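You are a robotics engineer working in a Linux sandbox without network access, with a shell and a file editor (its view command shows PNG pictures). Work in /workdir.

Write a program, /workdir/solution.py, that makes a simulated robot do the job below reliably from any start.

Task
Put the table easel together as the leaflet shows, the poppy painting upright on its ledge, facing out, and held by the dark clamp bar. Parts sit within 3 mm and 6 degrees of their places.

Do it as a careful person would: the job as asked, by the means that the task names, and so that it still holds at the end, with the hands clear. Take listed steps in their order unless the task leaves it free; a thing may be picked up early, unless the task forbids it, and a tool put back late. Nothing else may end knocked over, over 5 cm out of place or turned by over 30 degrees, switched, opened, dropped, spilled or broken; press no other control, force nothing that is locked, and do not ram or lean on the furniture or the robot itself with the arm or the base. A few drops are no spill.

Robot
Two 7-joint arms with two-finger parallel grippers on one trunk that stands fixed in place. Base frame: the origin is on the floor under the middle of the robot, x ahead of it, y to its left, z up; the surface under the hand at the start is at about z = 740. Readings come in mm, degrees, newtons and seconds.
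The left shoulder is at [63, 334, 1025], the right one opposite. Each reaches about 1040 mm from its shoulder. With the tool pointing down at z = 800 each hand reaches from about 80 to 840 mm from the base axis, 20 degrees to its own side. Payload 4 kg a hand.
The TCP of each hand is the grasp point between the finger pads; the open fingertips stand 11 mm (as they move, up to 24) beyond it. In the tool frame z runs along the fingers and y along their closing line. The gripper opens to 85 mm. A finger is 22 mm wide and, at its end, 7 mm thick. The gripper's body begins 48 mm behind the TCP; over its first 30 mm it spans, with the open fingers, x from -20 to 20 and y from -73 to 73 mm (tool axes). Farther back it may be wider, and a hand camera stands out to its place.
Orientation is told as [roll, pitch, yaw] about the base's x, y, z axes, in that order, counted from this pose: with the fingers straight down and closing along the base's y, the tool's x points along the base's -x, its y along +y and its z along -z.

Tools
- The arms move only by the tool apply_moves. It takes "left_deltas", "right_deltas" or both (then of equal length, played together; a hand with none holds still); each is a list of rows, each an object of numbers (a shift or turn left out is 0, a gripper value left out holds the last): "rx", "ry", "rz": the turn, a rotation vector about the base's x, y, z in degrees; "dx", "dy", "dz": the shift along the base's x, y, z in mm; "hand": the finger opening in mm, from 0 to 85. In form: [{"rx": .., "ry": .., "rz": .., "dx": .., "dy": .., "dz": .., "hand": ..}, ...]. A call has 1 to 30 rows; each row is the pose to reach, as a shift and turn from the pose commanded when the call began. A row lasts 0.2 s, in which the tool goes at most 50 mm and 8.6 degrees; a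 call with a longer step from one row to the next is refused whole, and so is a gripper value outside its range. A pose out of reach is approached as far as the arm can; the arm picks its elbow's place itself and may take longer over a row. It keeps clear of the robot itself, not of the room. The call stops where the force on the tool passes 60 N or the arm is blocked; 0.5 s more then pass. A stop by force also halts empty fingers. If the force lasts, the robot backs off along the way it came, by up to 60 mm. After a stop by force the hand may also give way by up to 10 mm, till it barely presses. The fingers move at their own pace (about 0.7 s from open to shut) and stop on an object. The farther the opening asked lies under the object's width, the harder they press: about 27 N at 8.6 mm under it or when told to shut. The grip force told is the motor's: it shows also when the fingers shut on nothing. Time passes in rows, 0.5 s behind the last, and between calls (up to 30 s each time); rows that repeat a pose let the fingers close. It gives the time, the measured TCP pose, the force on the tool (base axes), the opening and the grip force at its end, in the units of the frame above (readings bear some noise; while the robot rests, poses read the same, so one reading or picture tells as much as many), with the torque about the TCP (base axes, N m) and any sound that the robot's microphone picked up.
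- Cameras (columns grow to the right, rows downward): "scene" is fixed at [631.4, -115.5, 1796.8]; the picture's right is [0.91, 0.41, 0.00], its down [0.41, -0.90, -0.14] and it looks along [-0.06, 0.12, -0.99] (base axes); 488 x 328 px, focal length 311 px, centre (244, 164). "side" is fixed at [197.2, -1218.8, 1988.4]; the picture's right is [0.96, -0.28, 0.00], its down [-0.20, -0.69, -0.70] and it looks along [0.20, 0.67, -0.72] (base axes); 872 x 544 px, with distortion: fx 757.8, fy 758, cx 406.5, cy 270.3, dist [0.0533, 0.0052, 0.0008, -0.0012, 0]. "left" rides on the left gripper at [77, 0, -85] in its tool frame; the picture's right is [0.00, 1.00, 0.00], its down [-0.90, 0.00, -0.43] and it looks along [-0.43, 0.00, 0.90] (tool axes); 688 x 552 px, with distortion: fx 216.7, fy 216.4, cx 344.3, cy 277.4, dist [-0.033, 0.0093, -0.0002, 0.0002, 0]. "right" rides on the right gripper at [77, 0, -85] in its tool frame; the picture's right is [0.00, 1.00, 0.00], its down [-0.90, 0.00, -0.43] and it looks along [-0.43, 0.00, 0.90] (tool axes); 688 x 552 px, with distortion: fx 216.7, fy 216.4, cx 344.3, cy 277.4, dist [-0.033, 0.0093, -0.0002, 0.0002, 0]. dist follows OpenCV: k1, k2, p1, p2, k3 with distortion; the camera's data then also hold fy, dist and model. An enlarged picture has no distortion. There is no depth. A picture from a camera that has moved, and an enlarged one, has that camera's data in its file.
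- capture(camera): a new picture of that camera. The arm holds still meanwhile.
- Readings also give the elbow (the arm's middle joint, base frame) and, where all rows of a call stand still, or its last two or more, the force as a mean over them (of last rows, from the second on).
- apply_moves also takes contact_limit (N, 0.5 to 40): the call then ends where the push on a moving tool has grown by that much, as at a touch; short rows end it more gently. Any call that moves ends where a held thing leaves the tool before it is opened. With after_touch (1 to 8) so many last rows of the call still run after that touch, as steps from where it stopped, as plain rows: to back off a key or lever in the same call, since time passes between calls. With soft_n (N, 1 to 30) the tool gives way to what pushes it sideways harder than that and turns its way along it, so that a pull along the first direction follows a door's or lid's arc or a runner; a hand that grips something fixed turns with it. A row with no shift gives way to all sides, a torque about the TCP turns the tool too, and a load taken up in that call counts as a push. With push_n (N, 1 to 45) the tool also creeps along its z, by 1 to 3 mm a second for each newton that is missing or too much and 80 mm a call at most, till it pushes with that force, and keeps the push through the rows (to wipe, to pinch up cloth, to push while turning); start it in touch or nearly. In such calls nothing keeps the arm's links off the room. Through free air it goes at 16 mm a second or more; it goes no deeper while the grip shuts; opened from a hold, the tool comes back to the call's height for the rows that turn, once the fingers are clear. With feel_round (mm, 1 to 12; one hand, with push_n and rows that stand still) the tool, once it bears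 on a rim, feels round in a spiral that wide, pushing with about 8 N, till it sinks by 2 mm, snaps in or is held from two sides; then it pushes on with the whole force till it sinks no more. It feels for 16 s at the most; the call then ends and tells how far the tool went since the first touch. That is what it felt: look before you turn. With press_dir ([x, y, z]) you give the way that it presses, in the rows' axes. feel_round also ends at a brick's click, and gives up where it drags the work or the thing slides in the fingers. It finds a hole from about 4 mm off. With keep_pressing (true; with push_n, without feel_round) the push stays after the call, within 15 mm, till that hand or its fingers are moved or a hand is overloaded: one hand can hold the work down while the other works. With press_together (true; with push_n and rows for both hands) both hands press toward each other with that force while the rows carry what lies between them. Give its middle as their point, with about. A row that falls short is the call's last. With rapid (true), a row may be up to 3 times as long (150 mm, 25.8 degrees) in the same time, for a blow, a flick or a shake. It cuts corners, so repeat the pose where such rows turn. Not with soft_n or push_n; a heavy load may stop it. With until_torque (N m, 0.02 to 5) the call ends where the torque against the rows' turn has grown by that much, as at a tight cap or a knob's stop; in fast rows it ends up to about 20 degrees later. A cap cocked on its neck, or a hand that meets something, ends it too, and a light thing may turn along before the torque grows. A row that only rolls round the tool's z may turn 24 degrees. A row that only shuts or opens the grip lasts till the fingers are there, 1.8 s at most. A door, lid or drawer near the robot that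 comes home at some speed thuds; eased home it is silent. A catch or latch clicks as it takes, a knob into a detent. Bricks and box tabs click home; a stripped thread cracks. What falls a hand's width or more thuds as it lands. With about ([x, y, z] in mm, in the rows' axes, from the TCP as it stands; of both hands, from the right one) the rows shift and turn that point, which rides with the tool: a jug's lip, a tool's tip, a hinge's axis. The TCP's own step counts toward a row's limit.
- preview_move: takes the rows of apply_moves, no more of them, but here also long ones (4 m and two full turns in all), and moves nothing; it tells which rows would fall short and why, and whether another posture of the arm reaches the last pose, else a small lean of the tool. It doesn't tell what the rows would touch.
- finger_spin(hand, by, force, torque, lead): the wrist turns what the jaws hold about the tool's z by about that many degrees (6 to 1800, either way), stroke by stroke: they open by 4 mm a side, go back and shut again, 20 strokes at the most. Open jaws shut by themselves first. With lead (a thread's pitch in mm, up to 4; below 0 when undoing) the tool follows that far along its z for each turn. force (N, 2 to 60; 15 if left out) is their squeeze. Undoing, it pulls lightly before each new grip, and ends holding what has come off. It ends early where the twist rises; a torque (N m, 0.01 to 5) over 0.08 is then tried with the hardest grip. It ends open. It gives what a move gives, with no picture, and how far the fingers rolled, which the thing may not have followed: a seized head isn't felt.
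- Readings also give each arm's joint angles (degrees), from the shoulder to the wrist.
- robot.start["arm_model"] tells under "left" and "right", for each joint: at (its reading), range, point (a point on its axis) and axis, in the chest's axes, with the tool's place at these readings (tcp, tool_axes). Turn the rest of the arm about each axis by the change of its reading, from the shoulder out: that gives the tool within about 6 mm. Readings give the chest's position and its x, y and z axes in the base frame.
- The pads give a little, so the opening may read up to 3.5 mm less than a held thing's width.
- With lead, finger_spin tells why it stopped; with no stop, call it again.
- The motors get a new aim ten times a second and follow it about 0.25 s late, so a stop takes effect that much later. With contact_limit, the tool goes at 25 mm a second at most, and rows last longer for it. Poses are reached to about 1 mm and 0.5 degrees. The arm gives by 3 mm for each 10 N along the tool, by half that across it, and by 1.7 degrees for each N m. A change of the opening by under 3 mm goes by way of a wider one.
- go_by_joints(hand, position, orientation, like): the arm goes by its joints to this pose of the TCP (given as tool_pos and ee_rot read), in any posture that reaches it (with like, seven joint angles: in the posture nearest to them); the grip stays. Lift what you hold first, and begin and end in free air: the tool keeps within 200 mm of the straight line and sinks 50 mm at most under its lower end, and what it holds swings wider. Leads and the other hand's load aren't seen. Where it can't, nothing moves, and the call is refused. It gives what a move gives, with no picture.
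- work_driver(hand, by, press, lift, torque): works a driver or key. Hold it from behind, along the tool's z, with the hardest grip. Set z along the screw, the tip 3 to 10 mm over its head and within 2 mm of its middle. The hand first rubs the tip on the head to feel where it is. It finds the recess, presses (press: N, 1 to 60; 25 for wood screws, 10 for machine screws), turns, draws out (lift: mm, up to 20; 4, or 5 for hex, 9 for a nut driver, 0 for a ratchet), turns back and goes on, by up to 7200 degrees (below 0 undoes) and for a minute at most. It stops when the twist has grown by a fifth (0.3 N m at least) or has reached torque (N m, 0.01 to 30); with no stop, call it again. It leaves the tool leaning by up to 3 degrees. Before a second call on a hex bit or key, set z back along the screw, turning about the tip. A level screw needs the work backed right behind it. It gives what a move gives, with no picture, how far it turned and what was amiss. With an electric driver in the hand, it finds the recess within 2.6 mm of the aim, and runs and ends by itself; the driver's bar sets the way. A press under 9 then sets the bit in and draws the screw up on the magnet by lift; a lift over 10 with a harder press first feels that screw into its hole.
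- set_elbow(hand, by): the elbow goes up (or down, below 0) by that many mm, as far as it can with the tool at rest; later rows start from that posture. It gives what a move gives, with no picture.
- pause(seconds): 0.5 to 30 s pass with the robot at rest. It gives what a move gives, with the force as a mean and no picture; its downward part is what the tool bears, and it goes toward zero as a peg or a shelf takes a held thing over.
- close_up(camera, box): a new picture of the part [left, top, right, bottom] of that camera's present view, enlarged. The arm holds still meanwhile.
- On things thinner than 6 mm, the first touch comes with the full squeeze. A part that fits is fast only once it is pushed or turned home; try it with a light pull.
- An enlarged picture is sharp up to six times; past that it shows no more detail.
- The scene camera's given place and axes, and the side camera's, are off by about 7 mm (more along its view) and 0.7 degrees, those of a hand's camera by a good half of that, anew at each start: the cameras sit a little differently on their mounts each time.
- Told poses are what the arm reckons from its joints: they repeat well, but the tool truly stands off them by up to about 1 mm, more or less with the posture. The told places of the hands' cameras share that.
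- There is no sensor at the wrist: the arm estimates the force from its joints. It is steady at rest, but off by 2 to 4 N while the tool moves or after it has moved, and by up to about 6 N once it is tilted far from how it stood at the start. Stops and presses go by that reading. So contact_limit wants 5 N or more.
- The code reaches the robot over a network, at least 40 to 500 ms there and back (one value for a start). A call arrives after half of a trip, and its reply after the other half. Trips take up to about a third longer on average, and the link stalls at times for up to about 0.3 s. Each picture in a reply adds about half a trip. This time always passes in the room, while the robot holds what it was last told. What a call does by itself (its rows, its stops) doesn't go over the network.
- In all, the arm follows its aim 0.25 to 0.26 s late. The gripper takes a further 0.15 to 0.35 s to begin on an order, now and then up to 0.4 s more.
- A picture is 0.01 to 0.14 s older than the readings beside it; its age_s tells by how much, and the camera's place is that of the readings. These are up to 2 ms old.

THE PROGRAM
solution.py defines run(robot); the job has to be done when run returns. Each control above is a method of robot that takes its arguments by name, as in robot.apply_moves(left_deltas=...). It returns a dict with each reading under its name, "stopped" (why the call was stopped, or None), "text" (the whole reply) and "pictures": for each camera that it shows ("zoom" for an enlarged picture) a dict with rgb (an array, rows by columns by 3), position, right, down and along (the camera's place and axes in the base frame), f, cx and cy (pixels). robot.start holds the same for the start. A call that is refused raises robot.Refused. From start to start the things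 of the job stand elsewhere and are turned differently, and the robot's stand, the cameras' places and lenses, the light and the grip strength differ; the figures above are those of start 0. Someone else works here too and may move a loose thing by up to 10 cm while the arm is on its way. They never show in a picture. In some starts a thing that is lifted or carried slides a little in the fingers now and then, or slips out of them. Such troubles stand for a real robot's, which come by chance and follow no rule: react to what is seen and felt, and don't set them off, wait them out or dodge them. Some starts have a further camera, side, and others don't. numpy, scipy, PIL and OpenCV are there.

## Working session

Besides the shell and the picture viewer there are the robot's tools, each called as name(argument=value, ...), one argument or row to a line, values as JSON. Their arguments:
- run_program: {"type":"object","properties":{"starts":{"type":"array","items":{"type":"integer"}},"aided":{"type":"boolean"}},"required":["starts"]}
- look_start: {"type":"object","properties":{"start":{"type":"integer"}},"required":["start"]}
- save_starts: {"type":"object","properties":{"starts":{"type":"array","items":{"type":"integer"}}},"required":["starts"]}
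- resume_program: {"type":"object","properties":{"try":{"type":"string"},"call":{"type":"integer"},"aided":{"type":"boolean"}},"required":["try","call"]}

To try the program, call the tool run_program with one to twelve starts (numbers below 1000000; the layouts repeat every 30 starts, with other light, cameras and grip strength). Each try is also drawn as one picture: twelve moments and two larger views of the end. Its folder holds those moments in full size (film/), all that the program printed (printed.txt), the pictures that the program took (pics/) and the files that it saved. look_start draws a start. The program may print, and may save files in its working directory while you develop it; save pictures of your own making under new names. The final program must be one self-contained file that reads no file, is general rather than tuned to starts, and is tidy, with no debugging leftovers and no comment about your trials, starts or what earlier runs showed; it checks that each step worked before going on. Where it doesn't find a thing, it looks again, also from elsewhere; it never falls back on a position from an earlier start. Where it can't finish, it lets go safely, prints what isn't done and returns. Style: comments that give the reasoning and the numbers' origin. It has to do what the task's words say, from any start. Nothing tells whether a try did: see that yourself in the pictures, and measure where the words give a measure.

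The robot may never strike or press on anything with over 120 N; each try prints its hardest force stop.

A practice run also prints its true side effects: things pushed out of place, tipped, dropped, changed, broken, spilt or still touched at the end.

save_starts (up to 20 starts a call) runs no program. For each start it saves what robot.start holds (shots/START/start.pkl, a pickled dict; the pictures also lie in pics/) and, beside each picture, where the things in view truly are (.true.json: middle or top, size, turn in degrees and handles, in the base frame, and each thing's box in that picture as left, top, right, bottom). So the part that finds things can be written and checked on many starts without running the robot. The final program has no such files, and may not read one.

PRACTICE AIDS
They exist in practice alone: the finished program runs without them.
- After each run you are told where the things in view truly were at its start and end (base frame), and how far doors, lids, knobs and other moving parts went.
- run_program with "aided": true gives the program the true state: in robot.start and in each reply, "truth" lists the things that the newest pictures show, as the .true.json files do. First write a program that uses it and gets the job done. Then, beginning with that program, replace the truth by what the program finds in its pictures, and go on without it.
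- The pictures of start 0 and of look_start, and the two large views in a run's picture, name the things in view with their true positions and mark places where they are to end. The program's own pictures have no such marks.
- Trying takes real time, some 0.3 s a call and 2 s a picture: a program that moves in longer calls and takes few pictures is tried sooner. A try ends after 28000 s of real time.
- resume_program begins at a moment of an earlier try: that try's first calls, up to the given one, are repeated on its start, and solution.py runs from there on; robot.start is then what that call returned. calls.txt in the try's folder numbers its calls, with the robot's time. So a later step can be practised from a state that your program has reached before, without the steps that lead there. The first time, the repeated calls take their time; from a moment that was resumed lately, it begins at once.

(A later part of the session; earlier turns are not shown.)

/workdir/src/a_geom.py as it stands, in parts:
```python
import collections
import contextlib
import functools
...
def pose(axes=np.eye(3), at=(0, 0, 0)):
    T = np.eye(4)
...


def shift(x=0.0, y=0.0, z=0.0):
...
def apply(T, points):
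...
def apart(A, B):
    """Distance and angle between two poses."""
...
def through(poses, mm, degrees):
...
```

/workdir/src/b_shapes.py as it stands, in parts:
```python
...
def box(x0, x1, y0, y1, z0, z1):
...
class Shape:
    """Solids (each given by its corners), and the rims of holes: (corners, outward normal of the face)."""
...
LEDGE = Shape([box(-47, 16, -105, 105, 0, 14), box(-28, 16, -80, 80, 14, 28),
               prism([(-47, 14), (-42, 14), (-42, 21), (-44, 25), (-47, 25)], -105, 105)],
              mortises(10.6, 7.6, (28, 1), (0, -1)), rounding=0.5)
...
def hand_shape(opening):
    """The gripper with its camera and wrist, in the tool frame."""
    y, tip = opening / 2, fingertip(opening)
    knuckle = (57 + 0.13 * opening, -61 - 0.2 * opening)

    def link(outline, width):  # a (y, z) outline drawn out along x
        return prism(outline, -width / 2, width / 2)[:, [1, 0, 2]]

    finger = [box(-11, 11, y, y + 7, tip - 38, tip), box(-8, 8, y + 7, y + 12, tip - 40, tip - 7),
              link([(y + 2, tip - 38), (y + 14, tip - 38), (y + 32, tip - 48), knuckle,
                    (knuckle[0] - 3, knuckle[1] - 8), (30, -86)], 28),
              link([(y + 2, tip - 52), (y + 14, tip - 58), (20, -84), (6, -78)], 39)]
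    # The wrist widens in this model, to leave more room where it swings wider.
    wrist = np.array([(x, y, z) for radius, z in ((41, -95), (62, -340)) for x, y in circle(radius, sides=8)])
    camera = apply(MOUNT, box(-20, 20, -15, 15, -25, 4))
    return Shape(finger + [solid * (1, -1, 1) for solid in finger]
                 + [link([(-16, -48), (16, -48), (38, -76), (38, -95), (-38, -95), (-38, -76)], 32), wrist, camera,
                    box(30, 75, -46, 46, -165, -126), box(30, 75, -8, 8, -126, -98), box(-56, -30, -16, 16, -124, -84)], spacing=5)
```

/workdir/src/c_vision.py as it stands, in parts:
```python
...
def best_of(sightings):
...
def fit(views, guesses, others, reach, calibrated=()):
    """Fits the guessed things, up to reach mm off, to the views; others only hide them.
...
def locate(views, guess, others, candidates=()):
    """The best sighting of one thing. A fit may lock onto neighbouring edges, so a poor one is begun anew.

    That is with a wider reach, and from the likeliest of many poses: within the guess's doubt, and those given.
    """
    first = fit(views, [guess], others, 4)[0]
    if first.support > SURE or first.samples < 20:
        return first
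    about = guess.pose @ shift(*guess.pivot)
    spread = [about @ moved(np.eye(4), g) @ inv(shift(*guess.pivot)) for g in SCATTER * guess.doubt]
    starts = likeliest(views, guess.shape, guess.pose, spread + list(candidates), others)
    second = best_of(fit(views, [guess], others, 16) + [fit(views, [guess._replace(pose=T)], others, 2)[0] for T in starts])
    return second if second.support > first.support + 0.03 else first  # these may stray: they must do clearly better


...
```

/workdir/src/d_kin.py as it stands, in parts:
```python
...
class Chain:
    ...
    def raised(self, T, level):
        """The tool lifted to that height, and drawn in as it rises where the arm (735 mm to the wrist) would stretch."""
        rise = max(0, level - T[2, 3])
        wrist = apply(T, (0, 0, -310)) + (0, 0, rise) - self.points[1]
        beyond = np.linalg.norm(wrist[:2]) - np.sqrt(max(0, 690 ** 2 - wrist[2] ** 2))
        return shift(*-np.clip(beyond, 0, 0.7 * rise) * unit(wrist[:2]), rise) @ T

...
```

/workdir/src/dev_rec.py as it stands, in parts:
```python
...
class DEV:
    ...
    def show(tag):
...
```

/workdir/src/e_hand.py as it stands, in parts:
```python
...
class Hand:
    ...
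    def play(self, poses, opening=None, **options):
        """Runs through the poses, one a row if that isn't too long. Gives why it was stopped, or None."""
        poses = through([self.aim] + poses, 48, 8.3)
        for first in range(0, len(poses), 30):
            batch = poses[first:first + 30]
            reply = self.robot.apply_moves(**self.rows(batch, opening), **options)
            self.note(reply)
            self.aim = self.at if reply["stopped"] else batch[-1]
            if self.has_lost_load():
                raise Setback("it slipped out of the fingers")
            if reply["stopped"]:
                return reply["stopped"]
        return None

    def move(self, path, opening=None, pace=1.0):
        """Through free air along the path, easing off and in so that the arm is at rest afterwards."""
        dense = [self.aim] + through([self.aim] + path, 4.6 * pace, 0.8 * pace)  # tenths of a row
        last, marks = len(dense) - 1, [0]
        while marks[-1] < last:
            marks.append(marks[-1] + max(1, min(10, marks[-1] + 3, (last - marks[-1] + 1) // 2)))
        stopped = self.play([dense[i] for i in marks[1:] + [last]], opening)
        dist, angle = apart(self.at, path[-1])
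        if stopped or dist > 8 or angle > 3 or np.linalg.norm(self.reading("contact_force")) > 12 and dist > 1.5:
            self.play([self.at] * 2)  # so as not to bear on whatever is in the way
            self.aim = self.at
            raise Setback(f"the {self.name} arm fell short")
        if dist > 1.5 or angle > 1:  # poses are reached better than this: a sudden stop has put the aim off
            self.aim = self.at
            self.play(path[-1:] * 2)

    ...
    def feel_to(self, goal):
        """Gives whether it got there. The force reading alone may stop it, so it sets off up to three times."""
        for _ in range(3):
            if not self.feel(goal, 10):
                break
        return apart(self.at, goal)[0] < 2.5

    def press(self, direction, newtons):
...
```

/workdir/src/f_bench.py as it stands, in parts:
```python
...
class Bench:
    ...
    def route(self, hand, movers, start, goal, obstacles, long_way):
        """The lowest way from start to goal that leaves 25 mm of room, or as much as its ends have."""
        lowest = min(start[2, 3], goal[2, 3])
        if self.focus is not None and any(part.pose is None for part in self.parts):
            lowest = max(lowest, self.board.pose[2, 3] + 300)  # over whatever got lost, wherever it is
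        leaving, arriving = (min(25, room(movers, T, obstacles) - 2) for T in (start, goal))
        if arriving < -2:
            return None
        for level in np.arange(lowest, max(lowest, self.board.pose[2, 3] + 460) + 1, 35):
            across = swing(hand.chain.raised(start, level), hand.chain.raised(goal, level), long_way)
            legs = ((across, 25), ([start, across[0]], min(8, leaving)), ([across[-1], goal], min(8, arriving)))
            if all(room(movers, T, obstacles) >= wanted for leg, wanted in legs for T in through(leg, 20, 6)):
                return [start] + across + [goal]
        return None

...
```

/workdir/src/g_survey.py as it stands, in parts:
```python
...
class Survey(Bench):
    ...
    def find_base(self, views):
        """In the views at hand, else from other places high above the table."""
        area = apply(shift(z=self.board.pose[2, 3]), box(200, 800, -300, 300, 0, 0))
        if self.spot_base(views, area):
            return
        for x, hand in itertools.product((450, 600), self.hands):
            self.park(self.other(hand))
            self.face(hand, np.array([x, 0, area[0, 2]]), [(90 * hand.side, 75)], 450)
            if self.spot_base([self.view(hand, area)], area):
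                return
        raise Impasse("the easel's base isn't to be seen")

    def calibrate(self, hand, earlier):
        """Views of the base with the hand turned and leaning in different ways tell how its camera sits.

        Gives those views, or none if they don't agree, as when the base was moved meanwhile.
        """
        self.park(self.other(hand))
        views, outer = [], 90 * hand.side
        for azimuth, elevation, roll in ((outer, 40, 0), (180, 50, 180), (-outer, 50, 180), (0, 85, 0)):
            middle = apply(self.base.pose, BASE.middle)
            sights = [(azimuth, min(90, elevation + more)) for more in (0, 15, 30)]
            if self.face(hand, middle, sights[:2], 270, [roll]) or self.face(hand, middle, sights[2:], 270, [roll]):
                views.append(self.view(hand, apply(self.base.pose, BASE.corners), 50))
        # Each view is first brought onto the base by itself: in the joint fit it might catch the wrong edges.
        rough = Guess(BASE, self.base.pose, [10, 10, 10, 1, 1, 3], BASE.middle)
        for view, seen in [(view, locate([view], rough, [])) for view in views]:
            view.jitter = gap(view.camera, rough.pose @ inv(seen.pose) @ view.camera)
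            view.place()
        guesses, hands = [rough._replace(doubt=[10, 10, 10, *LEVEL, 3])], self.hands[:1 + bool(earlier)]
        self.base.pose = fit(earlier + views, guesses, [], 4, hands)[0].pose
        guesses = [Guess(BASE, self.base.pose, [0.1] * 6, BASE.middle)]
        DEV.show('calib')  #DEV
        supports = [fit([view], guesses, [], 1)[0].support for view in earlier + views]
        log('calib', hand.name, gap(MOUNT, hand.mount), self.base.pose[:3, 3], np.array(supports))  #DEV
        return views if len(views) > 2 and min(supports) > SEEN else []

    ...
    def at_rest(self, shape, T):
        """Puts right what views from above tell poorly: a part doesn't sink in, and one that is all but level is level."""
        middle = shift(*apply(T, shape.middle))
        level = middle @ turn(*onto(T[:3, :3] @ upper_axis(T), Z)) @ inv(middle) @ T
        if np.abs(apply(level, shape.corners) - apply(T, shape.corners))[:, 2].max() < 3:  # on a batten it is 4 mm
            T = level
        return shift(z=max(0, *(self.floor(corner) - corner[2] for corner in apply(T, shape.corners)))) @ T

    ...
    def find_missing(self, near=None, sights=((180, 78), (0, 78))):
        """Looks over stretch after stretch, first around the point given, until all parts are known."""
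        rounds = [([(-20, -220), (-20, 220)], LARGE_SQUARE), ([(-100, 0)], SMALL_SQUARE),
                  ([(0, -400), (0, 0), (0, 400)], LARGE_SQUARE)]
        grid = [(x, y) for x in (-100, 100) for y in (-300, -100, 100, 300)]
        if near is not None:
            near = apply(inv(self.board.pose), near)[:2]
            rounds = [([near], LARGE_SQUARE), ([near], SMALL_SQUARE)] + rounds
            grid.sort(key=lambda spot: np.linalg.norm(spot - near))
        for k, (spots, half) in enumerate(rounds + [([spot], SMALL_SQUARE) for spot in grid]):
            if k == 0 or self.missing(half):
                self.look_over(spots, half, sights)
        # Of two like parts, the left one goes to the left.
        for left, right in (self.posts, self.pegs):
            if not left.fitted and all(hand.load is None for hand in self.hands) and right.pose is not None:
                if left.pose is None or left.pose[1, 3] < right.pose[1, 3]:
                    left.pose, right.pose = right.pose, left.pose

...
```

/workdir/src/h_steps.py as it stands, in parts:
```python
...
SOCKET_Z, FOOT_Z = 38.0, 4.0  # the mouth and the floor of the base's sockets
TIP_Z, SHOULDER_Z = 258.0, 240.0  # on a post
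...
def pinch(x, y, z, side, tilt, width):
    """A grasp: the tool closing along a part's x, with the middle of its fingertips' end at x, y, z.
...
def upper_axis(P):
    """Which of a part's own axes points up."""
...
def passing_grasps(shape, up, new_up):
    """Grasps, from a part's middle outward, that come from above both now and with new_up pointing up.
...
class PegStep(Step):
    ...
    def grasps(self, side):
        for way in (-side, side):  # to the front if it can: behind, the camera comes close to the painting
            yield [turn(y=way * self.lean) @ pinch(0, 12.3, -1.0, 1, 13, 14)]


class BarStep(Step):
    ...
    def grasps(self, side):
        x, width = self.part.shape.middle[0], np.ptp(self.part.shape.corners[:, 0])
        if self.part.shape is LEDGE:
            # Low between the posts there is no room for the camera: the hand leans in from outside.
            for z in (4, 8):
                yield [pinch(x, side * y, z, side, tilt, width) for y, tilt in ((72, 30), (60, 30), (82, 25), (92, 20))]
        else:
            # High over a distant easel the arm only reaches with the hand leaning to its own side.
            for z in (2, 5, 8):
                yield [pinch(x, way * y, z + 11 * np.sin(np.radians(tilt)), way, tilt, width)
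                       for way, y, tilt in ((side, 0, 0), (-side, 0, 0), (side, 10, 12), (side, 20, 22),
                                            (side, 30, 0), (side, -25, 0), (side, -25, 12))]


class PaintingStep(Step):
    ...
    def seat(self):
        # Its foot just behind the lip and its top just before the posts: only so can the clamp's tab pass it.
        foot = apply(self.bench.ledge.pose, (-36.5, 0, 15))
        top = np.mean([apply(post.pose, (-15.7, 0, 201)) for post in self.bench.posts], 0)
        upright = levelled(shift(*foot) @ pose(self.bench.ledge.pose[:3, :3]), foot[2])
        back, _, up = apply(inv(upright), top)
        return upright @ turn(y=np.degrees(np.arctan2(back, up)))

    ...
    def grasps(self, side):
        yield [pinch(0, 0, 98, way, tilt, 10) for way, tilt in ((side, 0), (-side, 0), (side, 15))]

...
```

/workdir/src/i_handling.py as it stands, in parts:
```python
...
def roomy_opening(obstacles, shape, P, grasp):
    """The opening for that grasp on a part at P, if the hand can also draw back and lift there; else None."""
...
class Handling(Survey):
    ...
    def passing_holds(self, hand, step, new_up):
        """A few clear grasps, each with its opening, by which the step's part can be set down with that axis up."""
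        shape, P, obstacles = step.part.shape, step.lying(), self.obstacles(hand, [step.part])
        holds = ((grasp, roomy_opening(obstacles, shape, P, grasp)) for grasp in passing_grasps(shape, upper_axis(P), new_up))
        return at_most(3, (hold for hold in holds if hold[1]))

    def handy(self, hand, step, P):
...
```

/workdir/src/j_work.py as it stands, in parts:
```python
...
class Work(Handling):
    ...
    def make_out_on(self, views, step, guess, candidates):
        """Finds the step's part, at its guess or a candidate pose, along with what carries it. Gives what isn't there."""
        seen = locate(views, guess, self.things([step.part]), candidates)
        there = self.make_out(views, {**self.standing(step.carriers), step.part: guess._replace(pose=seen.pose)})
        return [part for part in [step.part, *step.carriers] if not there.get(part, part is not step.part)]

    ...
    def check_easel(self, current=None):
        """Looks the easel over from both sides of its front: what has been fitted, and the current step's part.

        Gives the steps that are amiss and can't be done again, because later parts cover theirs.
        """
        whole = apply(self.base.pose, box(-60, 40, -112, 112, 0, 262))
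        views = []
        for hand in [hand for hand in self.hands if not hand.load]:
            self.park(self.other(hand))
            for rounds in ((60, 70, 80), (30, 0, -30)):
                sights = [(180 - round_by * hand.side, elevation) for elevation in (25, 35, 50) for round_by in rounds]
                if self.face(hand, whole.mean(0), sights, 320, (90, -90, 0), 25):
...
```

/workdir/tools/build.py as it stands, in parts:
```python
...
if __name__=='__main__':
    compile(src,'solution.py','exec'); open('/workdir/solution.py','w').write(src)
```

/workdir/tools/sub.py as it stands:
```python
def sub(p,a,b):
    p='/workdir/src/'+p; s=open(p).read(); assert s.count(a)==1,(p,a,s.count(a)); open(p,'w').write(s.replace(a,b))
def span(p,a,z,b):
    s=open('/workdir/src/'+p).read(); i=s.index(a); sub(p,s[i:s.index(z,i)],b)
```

```bash
cd /workdir && cat > /tmp/t1.py <<'EOF'
exec(open('/workdir/tools/sub.py').read())
sub('a_geom.py', 'import collections\n', '''"""Puts the table easel together in the leaflet's order: posts, pegs, ledge, painting, clamp bar, top rail.

The joints have a few tenths of a mm of play, while a camera's told place is off by several mm. So the
hand cameras are first calibrated on the easel's base, and each held part is measured in the same pictures
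as its joint. Parts are found by fitting their shapes to the edges in the pictures. They go in by feel,
as the base stands loose, and each is looked at once it is let go. After a setback (a slip, a part that
was moved, a catch) the program finds out anew how things stand and goes on from there.
"""

import collections
''')
sub('b_shapes.py', '''    return Shape(finger + [solid * (1, -1, 1) for solid in finger]
                 + [link([(-16, -48), (16, -48), (38, -76), (38, -95), (-38, -95), (-38, -76)], 32), wrist, camera,
                    box(30, 75, -46, 46, -165, -126), box(30, 75, -8, 8, -126, -98), box(-56, -30, -16, 16, -124, -84)], spacing=5)
''', '''    palm = link([(-16, -48), (16, -48), (38, -76), (38, -95), (-38, -95), (-38, -76)], 32)
    fittings = [box(30, 75, -46, 46, -165, -126), box(30, 75, -8, 8, -126, -98), box(-56, -30, -16, 16, -124, -84)]
    return Shape(finger + [solid * (1, -1, 1) for solid in finger] + [palm, wrist, camera] + fittings, spacing=5)
''')
sub('b_shapes.py', '"""The gripper with its camera and wrist, in the tool frame."""', '"""The gripper with its camera and wrist (tool frame): as told, and as one hand\'s camera shows the other hand."""')
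sub('c_vision.py', '''    second = best_of(fit(views, [guess], others, 16) + [fit(views, [guess._replace(pose=T)], others, 2)[0] for T in starts])
''', '''    second = best_of(fit(views, [guess], others, 16)
                     + [fit(views, [guess._replace(pose=T)], others, 2)[0] for T in starts])
''')
sub('d_kin.py', '"""The tool lifted to that height, and drawn in as it rises where the arm (735 mm to the wrist) would stretch."""',
 '"""The tool lifted to that height, and drawn in where the arm (735 mm to the wrist) would all but stretch."""')
sub('g_survey.py', '"""Puts right what views from above tell poorly: a part doesn\'t sink in, and one that is all but level is level."""',
 '"""Mends what views from above tell poorly: a part doesn\'t sink in, and one that is all but level is level."""')
sub('i_handling.py', '''        holds = ((grasp, roomy_opening(obstacles, shape, P, grasp)) for grasp in passing_grasps(shape, upper_axis(P), new_up))
''', '''        holds = ((grasp, roomy_opening(obstacles, shape, P, grasp))
                 for grasp in passing_grasps(shape, upper_axis(P), new_up))
''')
sub('j_work.py', '"""Finds the step\'s part, at its guess or a candidate pose, along with what carries it. Gives what isn\'t there."""',
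 '"""Finds the step\'s part, at its guess or a candidate pose, and what carries it. Gives what isn\'t there."""')
# numbers' origins
sub('e_hand.py', '''        poses = through([self.aim] + poses, 48, 8.3)
''', '''        poses = through([self.aim] + poses, 48, 8.3)  # a row may be 50 mm and 8.6 degrees long, a call 30 rows
''')
sub('e_hand.py', '''        if stopped or dist > 8 or angle > 3 or''', '''        # 12 N is twice what the force reading may be off by.
        if stopped or dist > 8 or angle > 3 or''')
sub('e_hand.py', '''        return apart(self.at, goal)[0] < 2.5
''', '''        return apart(self.at, goal)[0] < 2.5  # held up by 10 N, the arm would be 3 mm short
''')
sub('f_bench.py', '''        for level in np.arange(lowest, max(lowest, self.board.pose[2, 3] + 460) + 1, 35):
''', '''        highest = max(lowest, self.board.pose[2, 3] + 460)  # the easel's 262 mm, and a load hanging over it
        for level in np.arange(lowest, highest + 1, 35):
''')
sub('g_survey.py', '''        area = apply(shift(z=self.board.pose[2, 3]), box(200, 800, -300, 300, 0, 0))
''', '''        area = apply(shift(z=self.board.pose[2, 3]), box(200, 800, -300, 300, 0, 0))  # where both hands reach
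''')
sub('g_survey.py', '''        rounds = [([(-20, -220)''', '''        # The board's two halves; the pegs' cradles; all of the board and what lies beside it.
        rounds = [([(-20, -220)''')
sub('g_survey.py', '''        for azimuth, elevation, roll in ((outer, 40, 0)''', '''        # From 270 mm the hand stays clear of the board, and a mm still spans about two pixels.
        for azimuth, elevation, roll in ((outer, 40, 0)''')
sub('h_steps.py', '''        for way in (-side, side):  # to the front if it can''', '''        # By the outer end of its head and leaning outward, so that the 22 mm wide fingers stop short of the post.
        for way in (-side, side):  # to the front if it can''')
sub('h_steps.py', '''        # Its foot just behind the lip and its top just before the posts: only so can the clamp's tab pass it.
''', '''        # Its foot just behind the lip (x = -42) and its top just before the posts (x = -10), by half its
        # thickness and half a mm: only so can the clamp's tab pass it.
''')
sub('h_steps.py', '''        yield [pinch(0, 0, 98, way''', '''        # Over the middle of its top edge, 22 mm deep: it hangs straight, and the rear finger fits between the posts.
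        yield [pinch(0, 0, 98, way''')
sub('h_steps.py', '''        if self.part.shape is LEDGE:
''', '''        # The fingertips end just above the bar's underside, or higher where something is in the way.
        if self.part.shape is LEDGE:
''')
sub('j_work.py', '''        whole = apply(self.base.pose, box(-60, 40, -112, 112, 0, 262))
''', '''        whole = apply(self.base.pose, box(-60, 40, -112, 112, 0, FOOT_Z + TIP_Z))
''')
EOF
python3 /tmp/t1.py && python3 tools/build.py final && awk 'length>120' solution.py; grep -nE "DEV|log\(|print\(|open\(|trial|start " solution.py; cat > tools/lint.py <<'EOF'
import ast,collections,builtins,re
s=open('/workdir/solution.py').read(); t=ast.parse(s)
words=collections.Counter(re.findall(r'[A-Za-z_]\w*',re.sub(r'#.*','',s)))
for n in ast.walk(t):
    if isinstance(n,(ast.FunctionDef,ast.ClassDef)) and words[n.name]<2 and n.name!='run': print('unused def',n.name)
    if isinstance(n,ast.FunctionDef):
        st={x.id for x in ast.walk(n) if isinstance(x,ast.Name) and isinstance(x.ctx,ast.Store)}|{a.arg for a in n.args.args}
        ld={x.id for x in ast.walk(n) if isinstance(x,ast.Name) and isinstance(x.ctx,ast.Load)}
        for v in st-ld-{'_','self'}: print('unused',n.name,v,n.lineno)
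allst={x.id for x in ast.walk(t) if isinstance(x,ast.Name) and isinstance(x.ctx,ast.Store)}|{x.arg for x in ast.walk(t) if isinstance(x,ast.arg)}|{x.name for x in ast.walk(t) if isinstance(x,(ast.FunctionDef,ast.ClassDef,ast.ExceptHandler))}|{(x.asname or x.name) for x in ast.walk(t) if isinstance(x,ast.alias)}
ld={x.id for x in ast.walk(t) if isinstance(x,ast.Name) and isinstance(x.ctx,ast.Load)}
print('undefined',ld-allst-set(dir(builtins)))
for n in t.body:
    if isinstance(n,(ast.Assign,ast.Import,ast.ImportFrom)):
        for x in ast.walk(n):
            name=x.id if isinstance(x,ast.Name) and isinstance(x.ctx,ast.Store) else (x.asname or x.name) if isinstance(x,ast.alias) else None
            if name and name not in ld: print('unused global',name)
sa={x.attr for x in ast.walk(t) if isinstance(x,ast.Attribute) and isinstance(x.ctx,ast.Store)}; la={x.attr for x in ast.walk(t) if isinstance(x,ast.Attribute) and isinstance(x.ctx,ast.Load)}
print('unused attrs',sa-la)
EOF
python3 tools/lint.py
```

```text
906:        """The lowest way from start to goal that leaves 25 mm of room, or as much as its ends have."""
948:            start = min(self.parking(hand), key=lambda T: apart(T, path[0])[1])
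1628:        part, shape, start = step.part, step.part.shape, step.lying()
2030:                print(f"The {step.title}: {trouble}.")
2049:        print(f"Not seen in place at the end: {amiss}." if amiss else "The easel is together and has been checked.")
2052:        print(f"Not done: {', '.join(undone)} ({trouble}).")
undefined set()
unused attrs set()
```

```bash
cd /workdir && cat > /tmp/t2.py <<'EOF'
exec(open('/workdir/tools/sub.py').read())
sub('b_shapes.py', "as told, and as one hand's camera shows the other hand.", "as told, and as pictures of it show.")
sub('g_survey.py', "a mm still spans about two pixels", "a mm still spans more than a pixel")
EOF
python3 /tmp/t2.py && python3 tools/build.py final && python3 tools/lint.py
```

```text
undefined set()
unused attrs set()
```

run_program(
  starts=[120,121,122,123,124,125,126,127,128,129,130,131],
  aided=false,
)

```text
start 120: the program ran to its end; ended at 744 s after 356 calls; force stops 0; side effects: none; picture: runs/037_start120/film.png
truly, at the start (base frame, mm): easel post middle [470.0, 219.0, 763.0], turned 89.0 degrees; easel peg middle [465.0, 16.0, 755.0], turned -164.0 degrees; easel post middle [470.0, -289.0, 763.0], turned 91.0 degrees; easel peg middle [465.0, -86.0, 755.0], turned -164.0 degrees; easel ledge middle [542.0, 220.0, 770.0], turned -90.0 degrees; poppy painting middle [615.0, -275.0, 808.0], turned -90.0 degrees; dark clamp bar middle [674.0, 299.0, 762.0], turned 18.0 degrees; easel top rail middle [530.0, -285.0, 763.0], turned -90.0 degrees; easel base middle [575.0, -35.0, 767.0], turned -90.0 degrees; table easel drawing board middle [570.0, -35.0, 751.0], turned -90.0 degrees
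truly, at the end (base frame, mm): easel post middle [575.0, 25.0, 881.0], turned 90.0 degrees; easel peg middle [576.0, 34.0, 813.0], turned 166.0 degrees; easel post middle [574.0, -95.0, 881.0], turned 90.0 degrees; easel peg middle [575.0, -103.0, 813.0], turned 13.0 degrees; easel ledge middle [560.0, -34.0, 834.0], turned -90.0 degrees; poppy painting middle [549.0, -33.0, 893.0], turned -90.0 degrees; dark clamp bar middle [567.0, -35.0, 960.0], turned -90.0 degrees; easel top rail middle [573.0, -35.0, 999.0], turned -91.0 degrees
The easel is together and has been checked.

start 121: the program ran to its end; ended at 641 s after 197 calls; force stops 0; side effects: none; picture: runs/037_start121/film.png
truly, at the start (base frame, mm): easel post middle [420.0, 269.0, 763.0], turned 83.0 degrees; easel peg middle [415.0, 66.0, 755.0], turned -164.0 degrees; easel post middle [420.0, -239.0, 763.0], turned 96.0 degrees; easel peg middle [415.0, -36.0, 755.0], turned -164.0 degrees; easel ledge middle [492.0, 270.0, 770.0], turned -90.0 degrees; poppy painting middle [565.0, -225.0, 808.0], turned -90.0 degrees; dark clamp bar middle [623.0, 284.0, 763.0], turned -81.0 degrees; easel top rail middle [665.0, -75.0, 755.0], turned 87.0 degrees; easel base middle [525.0, 15.0, 767.0], turned -90.0 degrees; table easel drawing board middle [520.0, 15.0, 751.0], turned -90.0 degrees; table easel leaflet middle [831.0, -70.0, 873.0], turned -79.0 degrees
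truly, at the end (base frame, mm): easel post middle [525.0, 75.0, 881.0], turned 89.0 degrees; easel peg middle [415.0, 66.0, 755.0], turned -164.0 degrees; easel post middle [386.0, -172.0, 759.0], turned 176.0 degrees; easel peg middle [415.0, -36.0, 755.0], turned -164.0 degrees; easel ledge middle [492.0, 270.0, 770.0], turned -90.0 degrees; poppy painting middle [565.0, -225.0, 808.0], turned -90.0 degrees; dark clamp bar middle [623.0, 284.0, 763.0], turned -81.0 degrees; easel top rail middle [665.0, -75.0, 755.0], turned 87.0 degrees
The right post: it slipped out of the fingers.
The right post: there is no way to take it.
The right post: there is no way to take it.
The right post: there is no way to take it.
The right post: there is no way to take it.
The right post: there is no way to take it.
The right post: there is no way to take it.
The right post: there is no way to take it.
The right post: there is no way to take it.
The right post: there is no way to take it.
Not done: right post, left peg, right peg, ledge, painting, clamp bar, top rail (10 tries at the right post came to nothing).

start 122: the program ran to its end; ended at 710 s after 361 calls; force stops 0; side effects: none; picture: runs/037_start122/film.png
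truly, at the start (base frame, mm): easel post middle [320.0, 269.0, 763.0], turned 87.0 degrees; easel peg middle [315.0, 66.0, 755.0], turned -164.0 degrees; easel post middle [320.0, -239.0, 763.0], turned 92.0 degrees; easel peg middle [315.0, -36.0, 755.0], turned -164.0 degrees; easel ledge middle [392.0, 270.0, 770.0], turned -90.0 degrees; poppy painting middle [465.0, -225.0, 808.0], turned -90.0 degrees; dark clamp bar middle [536.0, 323.0, 763.0], turned 136.0 degrees; easel top rail middle [380.0, -235.0, 763.0], turned -90.0 degrees; easel base middle [425.0, 15.0, 767.0], turned -90.0 degrees; table easel drawing board middle [420.0, 15.0, 751.0], turned -90.0 degrees; table easel leaflet middle [738.0, 87.0, 873.0], turned -88.0 degrees
truly, at the end (base frame, mm): easel post middle [423.0, 75.0, 881.0], turned 90.0 degrees; easel peg middle [424.0, 83.0, 813.0], turned 12.0 degrees; easel post middle [423.0, -45.0, 881.0], turned 90.0 degrees; easel peg middle [424.0, -54.0, 813.0], turned 14.0 degrees; easel ledge middle [408.0, 15.0, 834.0], turned -90.0 degrees; poppy painting middle [397.0, 16.0, 893.0], turned -90.0 degrees; dark clamp bar middle [416.0, 15.0, 960.0], turned -90.0 degrees; easel top rail middle [422.0, 15.0, 999.0], turned 90.0 degrees
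The easel is together and has been checked.

start 123: the program ran to its end; ended at 686 s after 360 calls; force stops 0; side effects: none; picture: runs/037_start123/film.png
truly, at the start (base frame, mm): easel post middle [370.0, 169.0, 763.0], turned 91.0 degrees; easel peg middle [365.0, -34.0, 755.0], turned -164.0 degrees; easel post middle [370.0, -339.0, 763.0], turned 89.0 degrees; easel peg middle [365.0, -136.0, 755.0], turned -164.0 degrees; easel ledge middle [442.0, 170.0, 770.0], turned -90.0 degrees; poppy painting middle [515.0, -325.0, 808.0], turned -90.0 degrees; dark clamp bar middle [532.0, 170.0, 763.0], turned -90.0 degrees; easel top rail middle [464.0, -299.0, 755.0], turned 76.0 degrees; easel base middle [475.0, -85.0, 767.0], turned -90.0 degrees; table easel drawing board middle [470.0, -85.0, 751.0], turned -90.0 degrees; table easel leaflet middle [749.0, -150.0, 873.0], turned -92.0 degrees
truly, at the end (base frame, mm): easel post middle [474.0, -25.0, 881.0], turned 90.0 degrees; easel peg middle [475.0, -16.0, 813.0], turned 166.0 degrees; easel post middle [473.0, -146.0, 881.0], turned 90.0 degrees; easel peg middle [474.0, -154.0, 813.0], turned 13.0 degrees; easel ledge middle [459.0, -86.0, 834.0], turned -90.0 degrees; poppy painting middle [448.0, -85.0, 893.0], turned -90.0 degrees; dark clamp bar middle [466.0, -86.0, 960.0], turned -90.0 degrees; easel top rail middle [472.0, -86.0, 999.0], turned 90.0 degrees
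The easel is together and has been checked.

start 124: the program ran to its end; ended at 745 s after 357 calls; force stops 0; side effects: none; picture: runs/037_start124/film.png
truly, at the start (base frame, mm): easel post middle [470.0, 219.0, 763.0], turned 88.0 degrees; easel peg middle [465.0, 16.0, 755.0], turned -164.0 degrees; easel post middle [470.0, -289.0, 763.0], turned 92.0 degrees; easel peg middle [465.0, -86.0, 755.0], turned -164.0 degrees; easel ledge middle [542.0, 220.0, 770.0], turned -90.0 degrees; poppy painting middle [615.0, -275.0, 808.0], turned -90.0 degrees; dark clamp bar middle [711.0, 277.0, 760.0], turned -24.0 degrees; easel top rail middle [416.0, -258.0, 754.0], turned 97.0 degrees; easel base middle [575.0, -35.0, 767.0], turned -90.0 degrees; table easel drawing board middle [570.0, -35.0, 751.0], turned -90.0 degrees
truly, at the end (base frame, mm): easel post middle [575.0, 23.0, 881.0], turned 90.0 degrees; easel peg middle [576.0, 33.0, 813.0], turned 167.0 degrees; easel post middle [575.0, -97.0, 881.0], turned 90.0 degrees; easel peg middle [576.0, -105.0, 813.0], turned 11.0 degrees; easel ledge middle [560.0, -37.0, 833.0], turned -90.0 degrees; poppy painting middle [549.0, -37.0, 893.0], turned -90.0 degrees; dark clamp bar middle [567.0, -37.0, 960.0], turned -90.0 degrees; easel top rail middle [573.0, -37.0, 999.0], turned -90.0 degrees
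The easel is together and has been checked.

start 125: the program ran to its end; ended at 640 s after 356 calls; force stops 0; side effects: none; picture: runs/037_start125/film.png
truly, at the start (base frame, mm): easel post middle [420.0, 219.0, 763.0], turned 91.0 degrees; easel peg middle [415.0, 16.0, 755.0], turned -164.0 degrees; easel post middle [420.0, -289.0, 763.0], turned 89.0 degrees; easel peg middle [415.0, -86.0, 755.0], turned -164.0 degrees; easel ledge middle [492.0, 220.0, 770.0], turned -90.0 degrees; poppy painting middle [565.0, -275.0, 808.0], turned -90.0 degrees; dark clamp bar middle [614.0, 216.0, 763.0], turned -66.0 degrees; easel top rail middle [363.0, -316.0, 752.0], turned 91.0 degrees; easel base middle [525.0, -35.0, 767.0], turned -90.0 degrees; table easel drawing board middle [520.0, -35.0, 751.0], turned -90.0 degrees
truly, at the end (base frame, mm): easel post middle [524.0, 25.0, 881.0], turned 90.0 degrees; easel peg middle [525.0, 34.0, 813.0], turned 177.0 degrees; easel post middle [524.0, -95.0, 881.0], turned 90.0 degrees; easel peg middle [525.0, -103.0, 813.0], turned 13.0 degrees; easel ledge middle [509.0, -34.0, 834.0], turned -90.0 degrees; poppy painting middle [498.0, -33.0, 893.0], turned -90.0 degrees; dark clamp bar middle [517.0, -35.0, 960.0], turned -90.0 degrees; easel top rail middle [523.0, -35.0, 999.0], turned 90.0 degrees
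The easel is together and has been checked.

start 126: the program ran to its end; ended at 900 s after 440 calls; force stops 0; side effects: none; picture: runs/037_start126/film.png
truly, at the start (base frame, mm): easel post middle [320.0, 169.0, 763.0], turned 85.0 degrees; easel peg middle [315.0, -34.0, 755.0], turned -164.0 degrees; easel post middle [320.0, -339.0, 763.0], turned 94.0 degrees; easel peg middle [315.0, -136.0, 755.0], turned -164.0 degrees; easel ledge middle [392.0, 170.0, 770.0], turned -90.0 degrees; poppy painting middle [465.0, -325.0, 808.0], turned -90.0 degrees; dark clamp bar middle [507.0, 227.0, 763.0], turned 108.0 degrees; easel top rail middle [529.0, -374.0, 755.0], turned -65.0 degrees; table easel leaflet middle [706.0, -47.0, 873.0], turned -84.0 degrees; easel base middle [425.0, -85.0, 767.0], turned -90.0 degrees; table easel drawing board middle [420.0, -85.0, 751.0], turned -90.0 degrees
truly, at the end (base frame, mm): easel post middle [425.0, -26.0, 881.0], turned 90.0 degrees; easel peg middle [426.0, -18.0, 813.0], turned 166.0 degrees; easel post middle [425.0, -147.0, 881.0], turned 90.0 degrees; easel peg middle [426.0, -154.0, 814.0], turned 15.0 degrees; easel ledge middle [410.0, -86.0, 834.0], turned -90.0 degrees; poppy painting middle [404.0, -309.0, 764.0], turned -88.0 degrees; dark clamp bar middle [507.0, 227.0, 763.0], turned 108.0 degrees; easel top rail middle [529.0, -374.0, 755.0], turned -65.0 degrees
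The right post: it slipped out of the fingers.
The ledge: it slipped out of the fingers.
The painting: it slipped out of the fingers.
The painting: the fingers shut to 0 mm, not 10.
The painting: there is no way to take it.
The painting: there is no way to take it.
The painting: there is no way to take it.
The painting: there is no way to take it.
The painting: there is no way to take it.
The painting: there is no way to take it.
The painting: there is no way to take it.
The painting: there is no way to take it.
Not done: painting, clamp bar, top rail (10 tries at the painting came to nothing).

start 127: the program ran to its end; ended at 757 s after 353 calls; force stops 0; side effects: none; picture: runs/037_start127/film.png
truly, at the start (base frame, mm): easel post middle [420.0, 369.0, 763.0], turned 87.0 degrees; easel peg middle [415.0, 166.0, 755.0], turned -164.0 degrees; easel post middle [420.0, -139.0, 763.0], turned 93.0 degrees; easel peg middle [415.0, 64.0, 755.0], turned -164.0 degrees; easel ledge middle [492.0, 370.0, 770.0], turned -90.0 degrees; poppy painting middle [565.0, -125.0, 808.0], turned -90.0 degrees; dark clamp bar middle [630.0, 394.0, 760.0], turned 65.0 degrees; easel top rail middle [507.0, -138.0, 760.0], turned -105.0 degrees; easel base middle [525.0, 115.0, 767.0], turned -90.0 degrees; table easel drawing board middle [520.0, 115.0, 751.0], turned -90.0 degrees
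truly, at the end (base frame, mm): easel post middle [525.0, 174.0, 881.0], turned 89.0 degrees; easel peg middle [527.0, 183.0, 813.0], turned 165.0 degrees; easel post middle [524.0, 54.0, 881.0], turned 89.0 degrees; easel peg middle [525.0, 45.0, 813.0], turned 14.0 degrees; easel ledge middle [510.0, 115.0, 834.0], turned -91.0 degrees; poppy painting middle [499.0, 114.0, 893.0], turned -91.0 degrees; dark clamp bar middle [518.0, 115.0, 960.0], turned -91.0 degrees; easel top rail middle [523.0, 114.0, 999.0], turned 89.0 degrees; easel base middle [526.0, 114.0, 767.0], turned -91.0 degrees
The easel is together and has been checked.

start 128: the program ran to its end; ended at 664 s after 358 calls; force stops 0; side effects: none; picture: runs/037_start128/film.png
truly, at the start (base frame, mm): easel post middle [470.0, 319.0, 763.0], turned 92.0 degrees; easel peg middle [465.0, 116.0, 755.0], turned -164.0 degrees; easel post middle [470.0, -189.0, 763.0], turned 88.0 degrees; easel peg middle [465.0, 14.0, 755.0], turned -164.0 degrees; easel ledge middle [526.0, 371.0, 769.0], turned -90.0 degrees; poppy painting middle [615.0, -175.0, 808.0], turned -90.0 degrees; dark clamp bar middle [664.0, 395.0, 763.0], turned 81.0 degrees; easel top rail middle [517.0, -266.0, 761.0], turned -97.0 degrees; easel base middle [575.0, 65.0, 767.0], turned -90.0 degrees; table easel drawing board middle [570.0, 65.0, 751.0], turned -90.0 degrees
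truly, at the end (base frame, mm): easel post middle [574.0, 126.0, 881.0], turned 90.0 degrees; easel peg middle [576.0, 134.0, 813.0], turned 166.0 degrees; easel post middle [574.0, 6.0, 881.0], turned 90.0 degrees; easel peg middle [575.0, -3.0, 813.0], turned 13.0 degrees; easel ledge middle [559.0, 66.0, 834.0], turned -90.0 degrees; poppy painting middle [548.0, 67.0, 893.0], turned -90.0 degrees; dark clamp bar middle [567.0, 66.0, 960.0], turned -90.0 degrees; easel top rail middle [573.0, 66.0, 999.0], turned -91.0 degrees
The easel is together and has been checked.

start 129: the program ran to its end; ended at 695 s after 366 calls; force stops 0; side effects: none; picture: runs/037_start129/film.png
truly, at the start (base frame, mm): easel post middle [420.0, 369.0, 763.0], turned 84.0 degrees; easel peg middle [415.0, 166.0, 755.0], turned -164.0 degrees; easel post middle [420.0, -139.0, 763.0], turned 95.0 degrees; easel peg middle [415.0, 64.0, 755.0], turned -164.0 degrees; easel ledge middle [492.0, 370.0, 770.0], turned -90.0 degrees; poppy painting middle [565.0, -125.0, 808.0], turned -90.0 degrees; dark clamp bar middle [657.0, 386.0, 759.0], turned 167.0 degrees; easel top rail middle [348.0, -92.0, 747.0], turned 92.0 degrees; easel base middle [525.0, 115.0, 767.0], turned -90.0 degrees; table easel drawing board middle [520.0, 115.0, 751.0], turned -90.0 degrees
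truly, at the end (base frame, mm): easel post middle [524.0, 174.0, 881.0], turned 90.0 degrees; easel peg middle [525.0, 183.0, 813.0], turned 167.0 degrees; easel post middle [523.0, 54.0, 881.0], turned 90.0 degrees; easel peg middle [525.0, 46.0, 813.0], turned 15.0 degrees; easel ledge middle [509.0, 115.0, 834.0], turned -90.0 degrees; poppy painting middle [498.0, 115.0, 893.0], turned -90.0 degrees; dark clamp bar middle [517.0, 114.0, 960.0], turned -90.0 degrees; easel top rail middle [522.0, 114.0, 999.0], turned -91.0 degrees; easel base middle [525.0, 115.0, 767.0], turned -90.0 degrees
The right post: it slipped out of the fingers.
The easel is together and has been checked.

start 130: the program ran to its end; ended at 939 s after 405 calls; force stops 0; side effects: none; picture: runs/037_start130/film.png
truly, at the start (base frame, mm): easel post middle [370.0, 219.0, 763.0], turned 85.0 degrees; easel peg middle [365.0, 16.0, 755.0], turned -164.0 degrees; easel post middle [370.0, -289.0, 763.0], turned 94.0 degrees; easel peg middle [365.0, -86.0, 755.0], turned -164.0 degrees; easel ledge middle [445.0, 319.0, 767.0], turned 87.0 degrees; poppy painting middle [515.0, -275.0, 808.0], turned -90.0 degrees; dark clamp bar middle [625.0, 239.0, 759.0], turned -174.0 degrees; easel top rail middle [430.0, -285.0, 763.0], turned -90.0 degrees; easel base middle [475.0, -35.0, 767.0], turned -90.0 degrees; table easel drawing board middle [470.0, -35.0, 751.0], turned -90.0 degrees; table easel leaflet middle [755.0, -58.0, 873.0], turned -91.0 degrees
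truly, at the end (base frame, mm): easel post middle [473.0, 26.0, 881.0], turned 90.0 degrees; easel peg middle [474.0, 34.0, 813.0], turned 166.0 degrees; easel post middle [474.0, -94.0, 881.0], turned 90.0 degrees; easel peg middle [475.0, -102.0, 814.0], turned 15.0 degrees; easel ledge middle [458.0, -34.0, 834.0], turned -90.0 degrees; poppy painting middle [461.0, -247.0, 773.0], turned -90.0 degrees; dark clamp bar middle [625.0, 239.0, 759.0], turned -174.0 degrees; easel top rail middle [430.0, -285.0, 763.0], turned -90.0 degrees
The painting: it slipped out of the fingers.
The painting: the fingers shut to 0 mm, not 10.
The painting: there is no way to take it.
The painting: there is no way to take it.
The painting: there is no way to take it.
The painting: there is no way to take it.
The painting: there is no way to take it.
The painting: there is no way to take it.
The painting: there is no way to take it.
The painting: there is no way to take it.
Not done: painting, clamp bar, top rail (10 tries at the painting came to nothing).

start 131: the program ran to its end; ended at 687 s after 374 calls; force stops 0; side effects: none; picture: runs/037_start131/film.png
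truly, at the start (base frame, mm): easel post middle [320.0, 219.0, 763.0], turned 86.0 degrees; easel peg middle [315.0, 16.0, 755.0], turned -164.0 degrees; easel post middle [320.0, -289.0, 763.0], turned 94.0 degrees; easel peg middle [315.0, -86.0, 755.0], turned -164.0 degrees; easel ledge middle [392.0, 220.0, 770.0], turned -90.0 degrees; poppy painting middle [465.0, -275.0, 808.0], turned -90.0 degrees; dark clamp bar middle [556.0, 232.0, 759.0], turned 6.0 degrees; easel top rail middle [376.0, -348.0, 763.0], turned 98.0 degrees; easel base middle [425.0, -35.0, 767.0], turned -90.0 degrees; table easel drawing board middle [420.0, -35.0, 751.0], turned -90.0 degrees; table easel leaflet middle [693.0, -98.0, 873.0], turned -87.0 degrees
truly, at the end (base frame, mm): easel post middle [423.0, 27.0, 881.0], turned 90.0 degrees; easel peg middle [425.0, 35.0, 813.0], turned 165.0 degrees; easel post middle [423.0, -94.0, 881.0], turned 90.0 degrees; easel peg middle [424.0, -102.0, 813.0], turned 169.0 degrees; easel ledge middle [408.0, -33.0, 834.0], turned -90.0 degrees; poppy painting middle [398.0, -34.0, 893.0], turned -90.0 degrees; dark clamp bar middle [416.0, -33.0, 960.0], turned -90.0 degrees; easel top rail middle [422.0, -32.0, 999.0], turned -90.0 degrees
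The ledge: it slipped out of the fingers.
The easel is together and has been checked.
```

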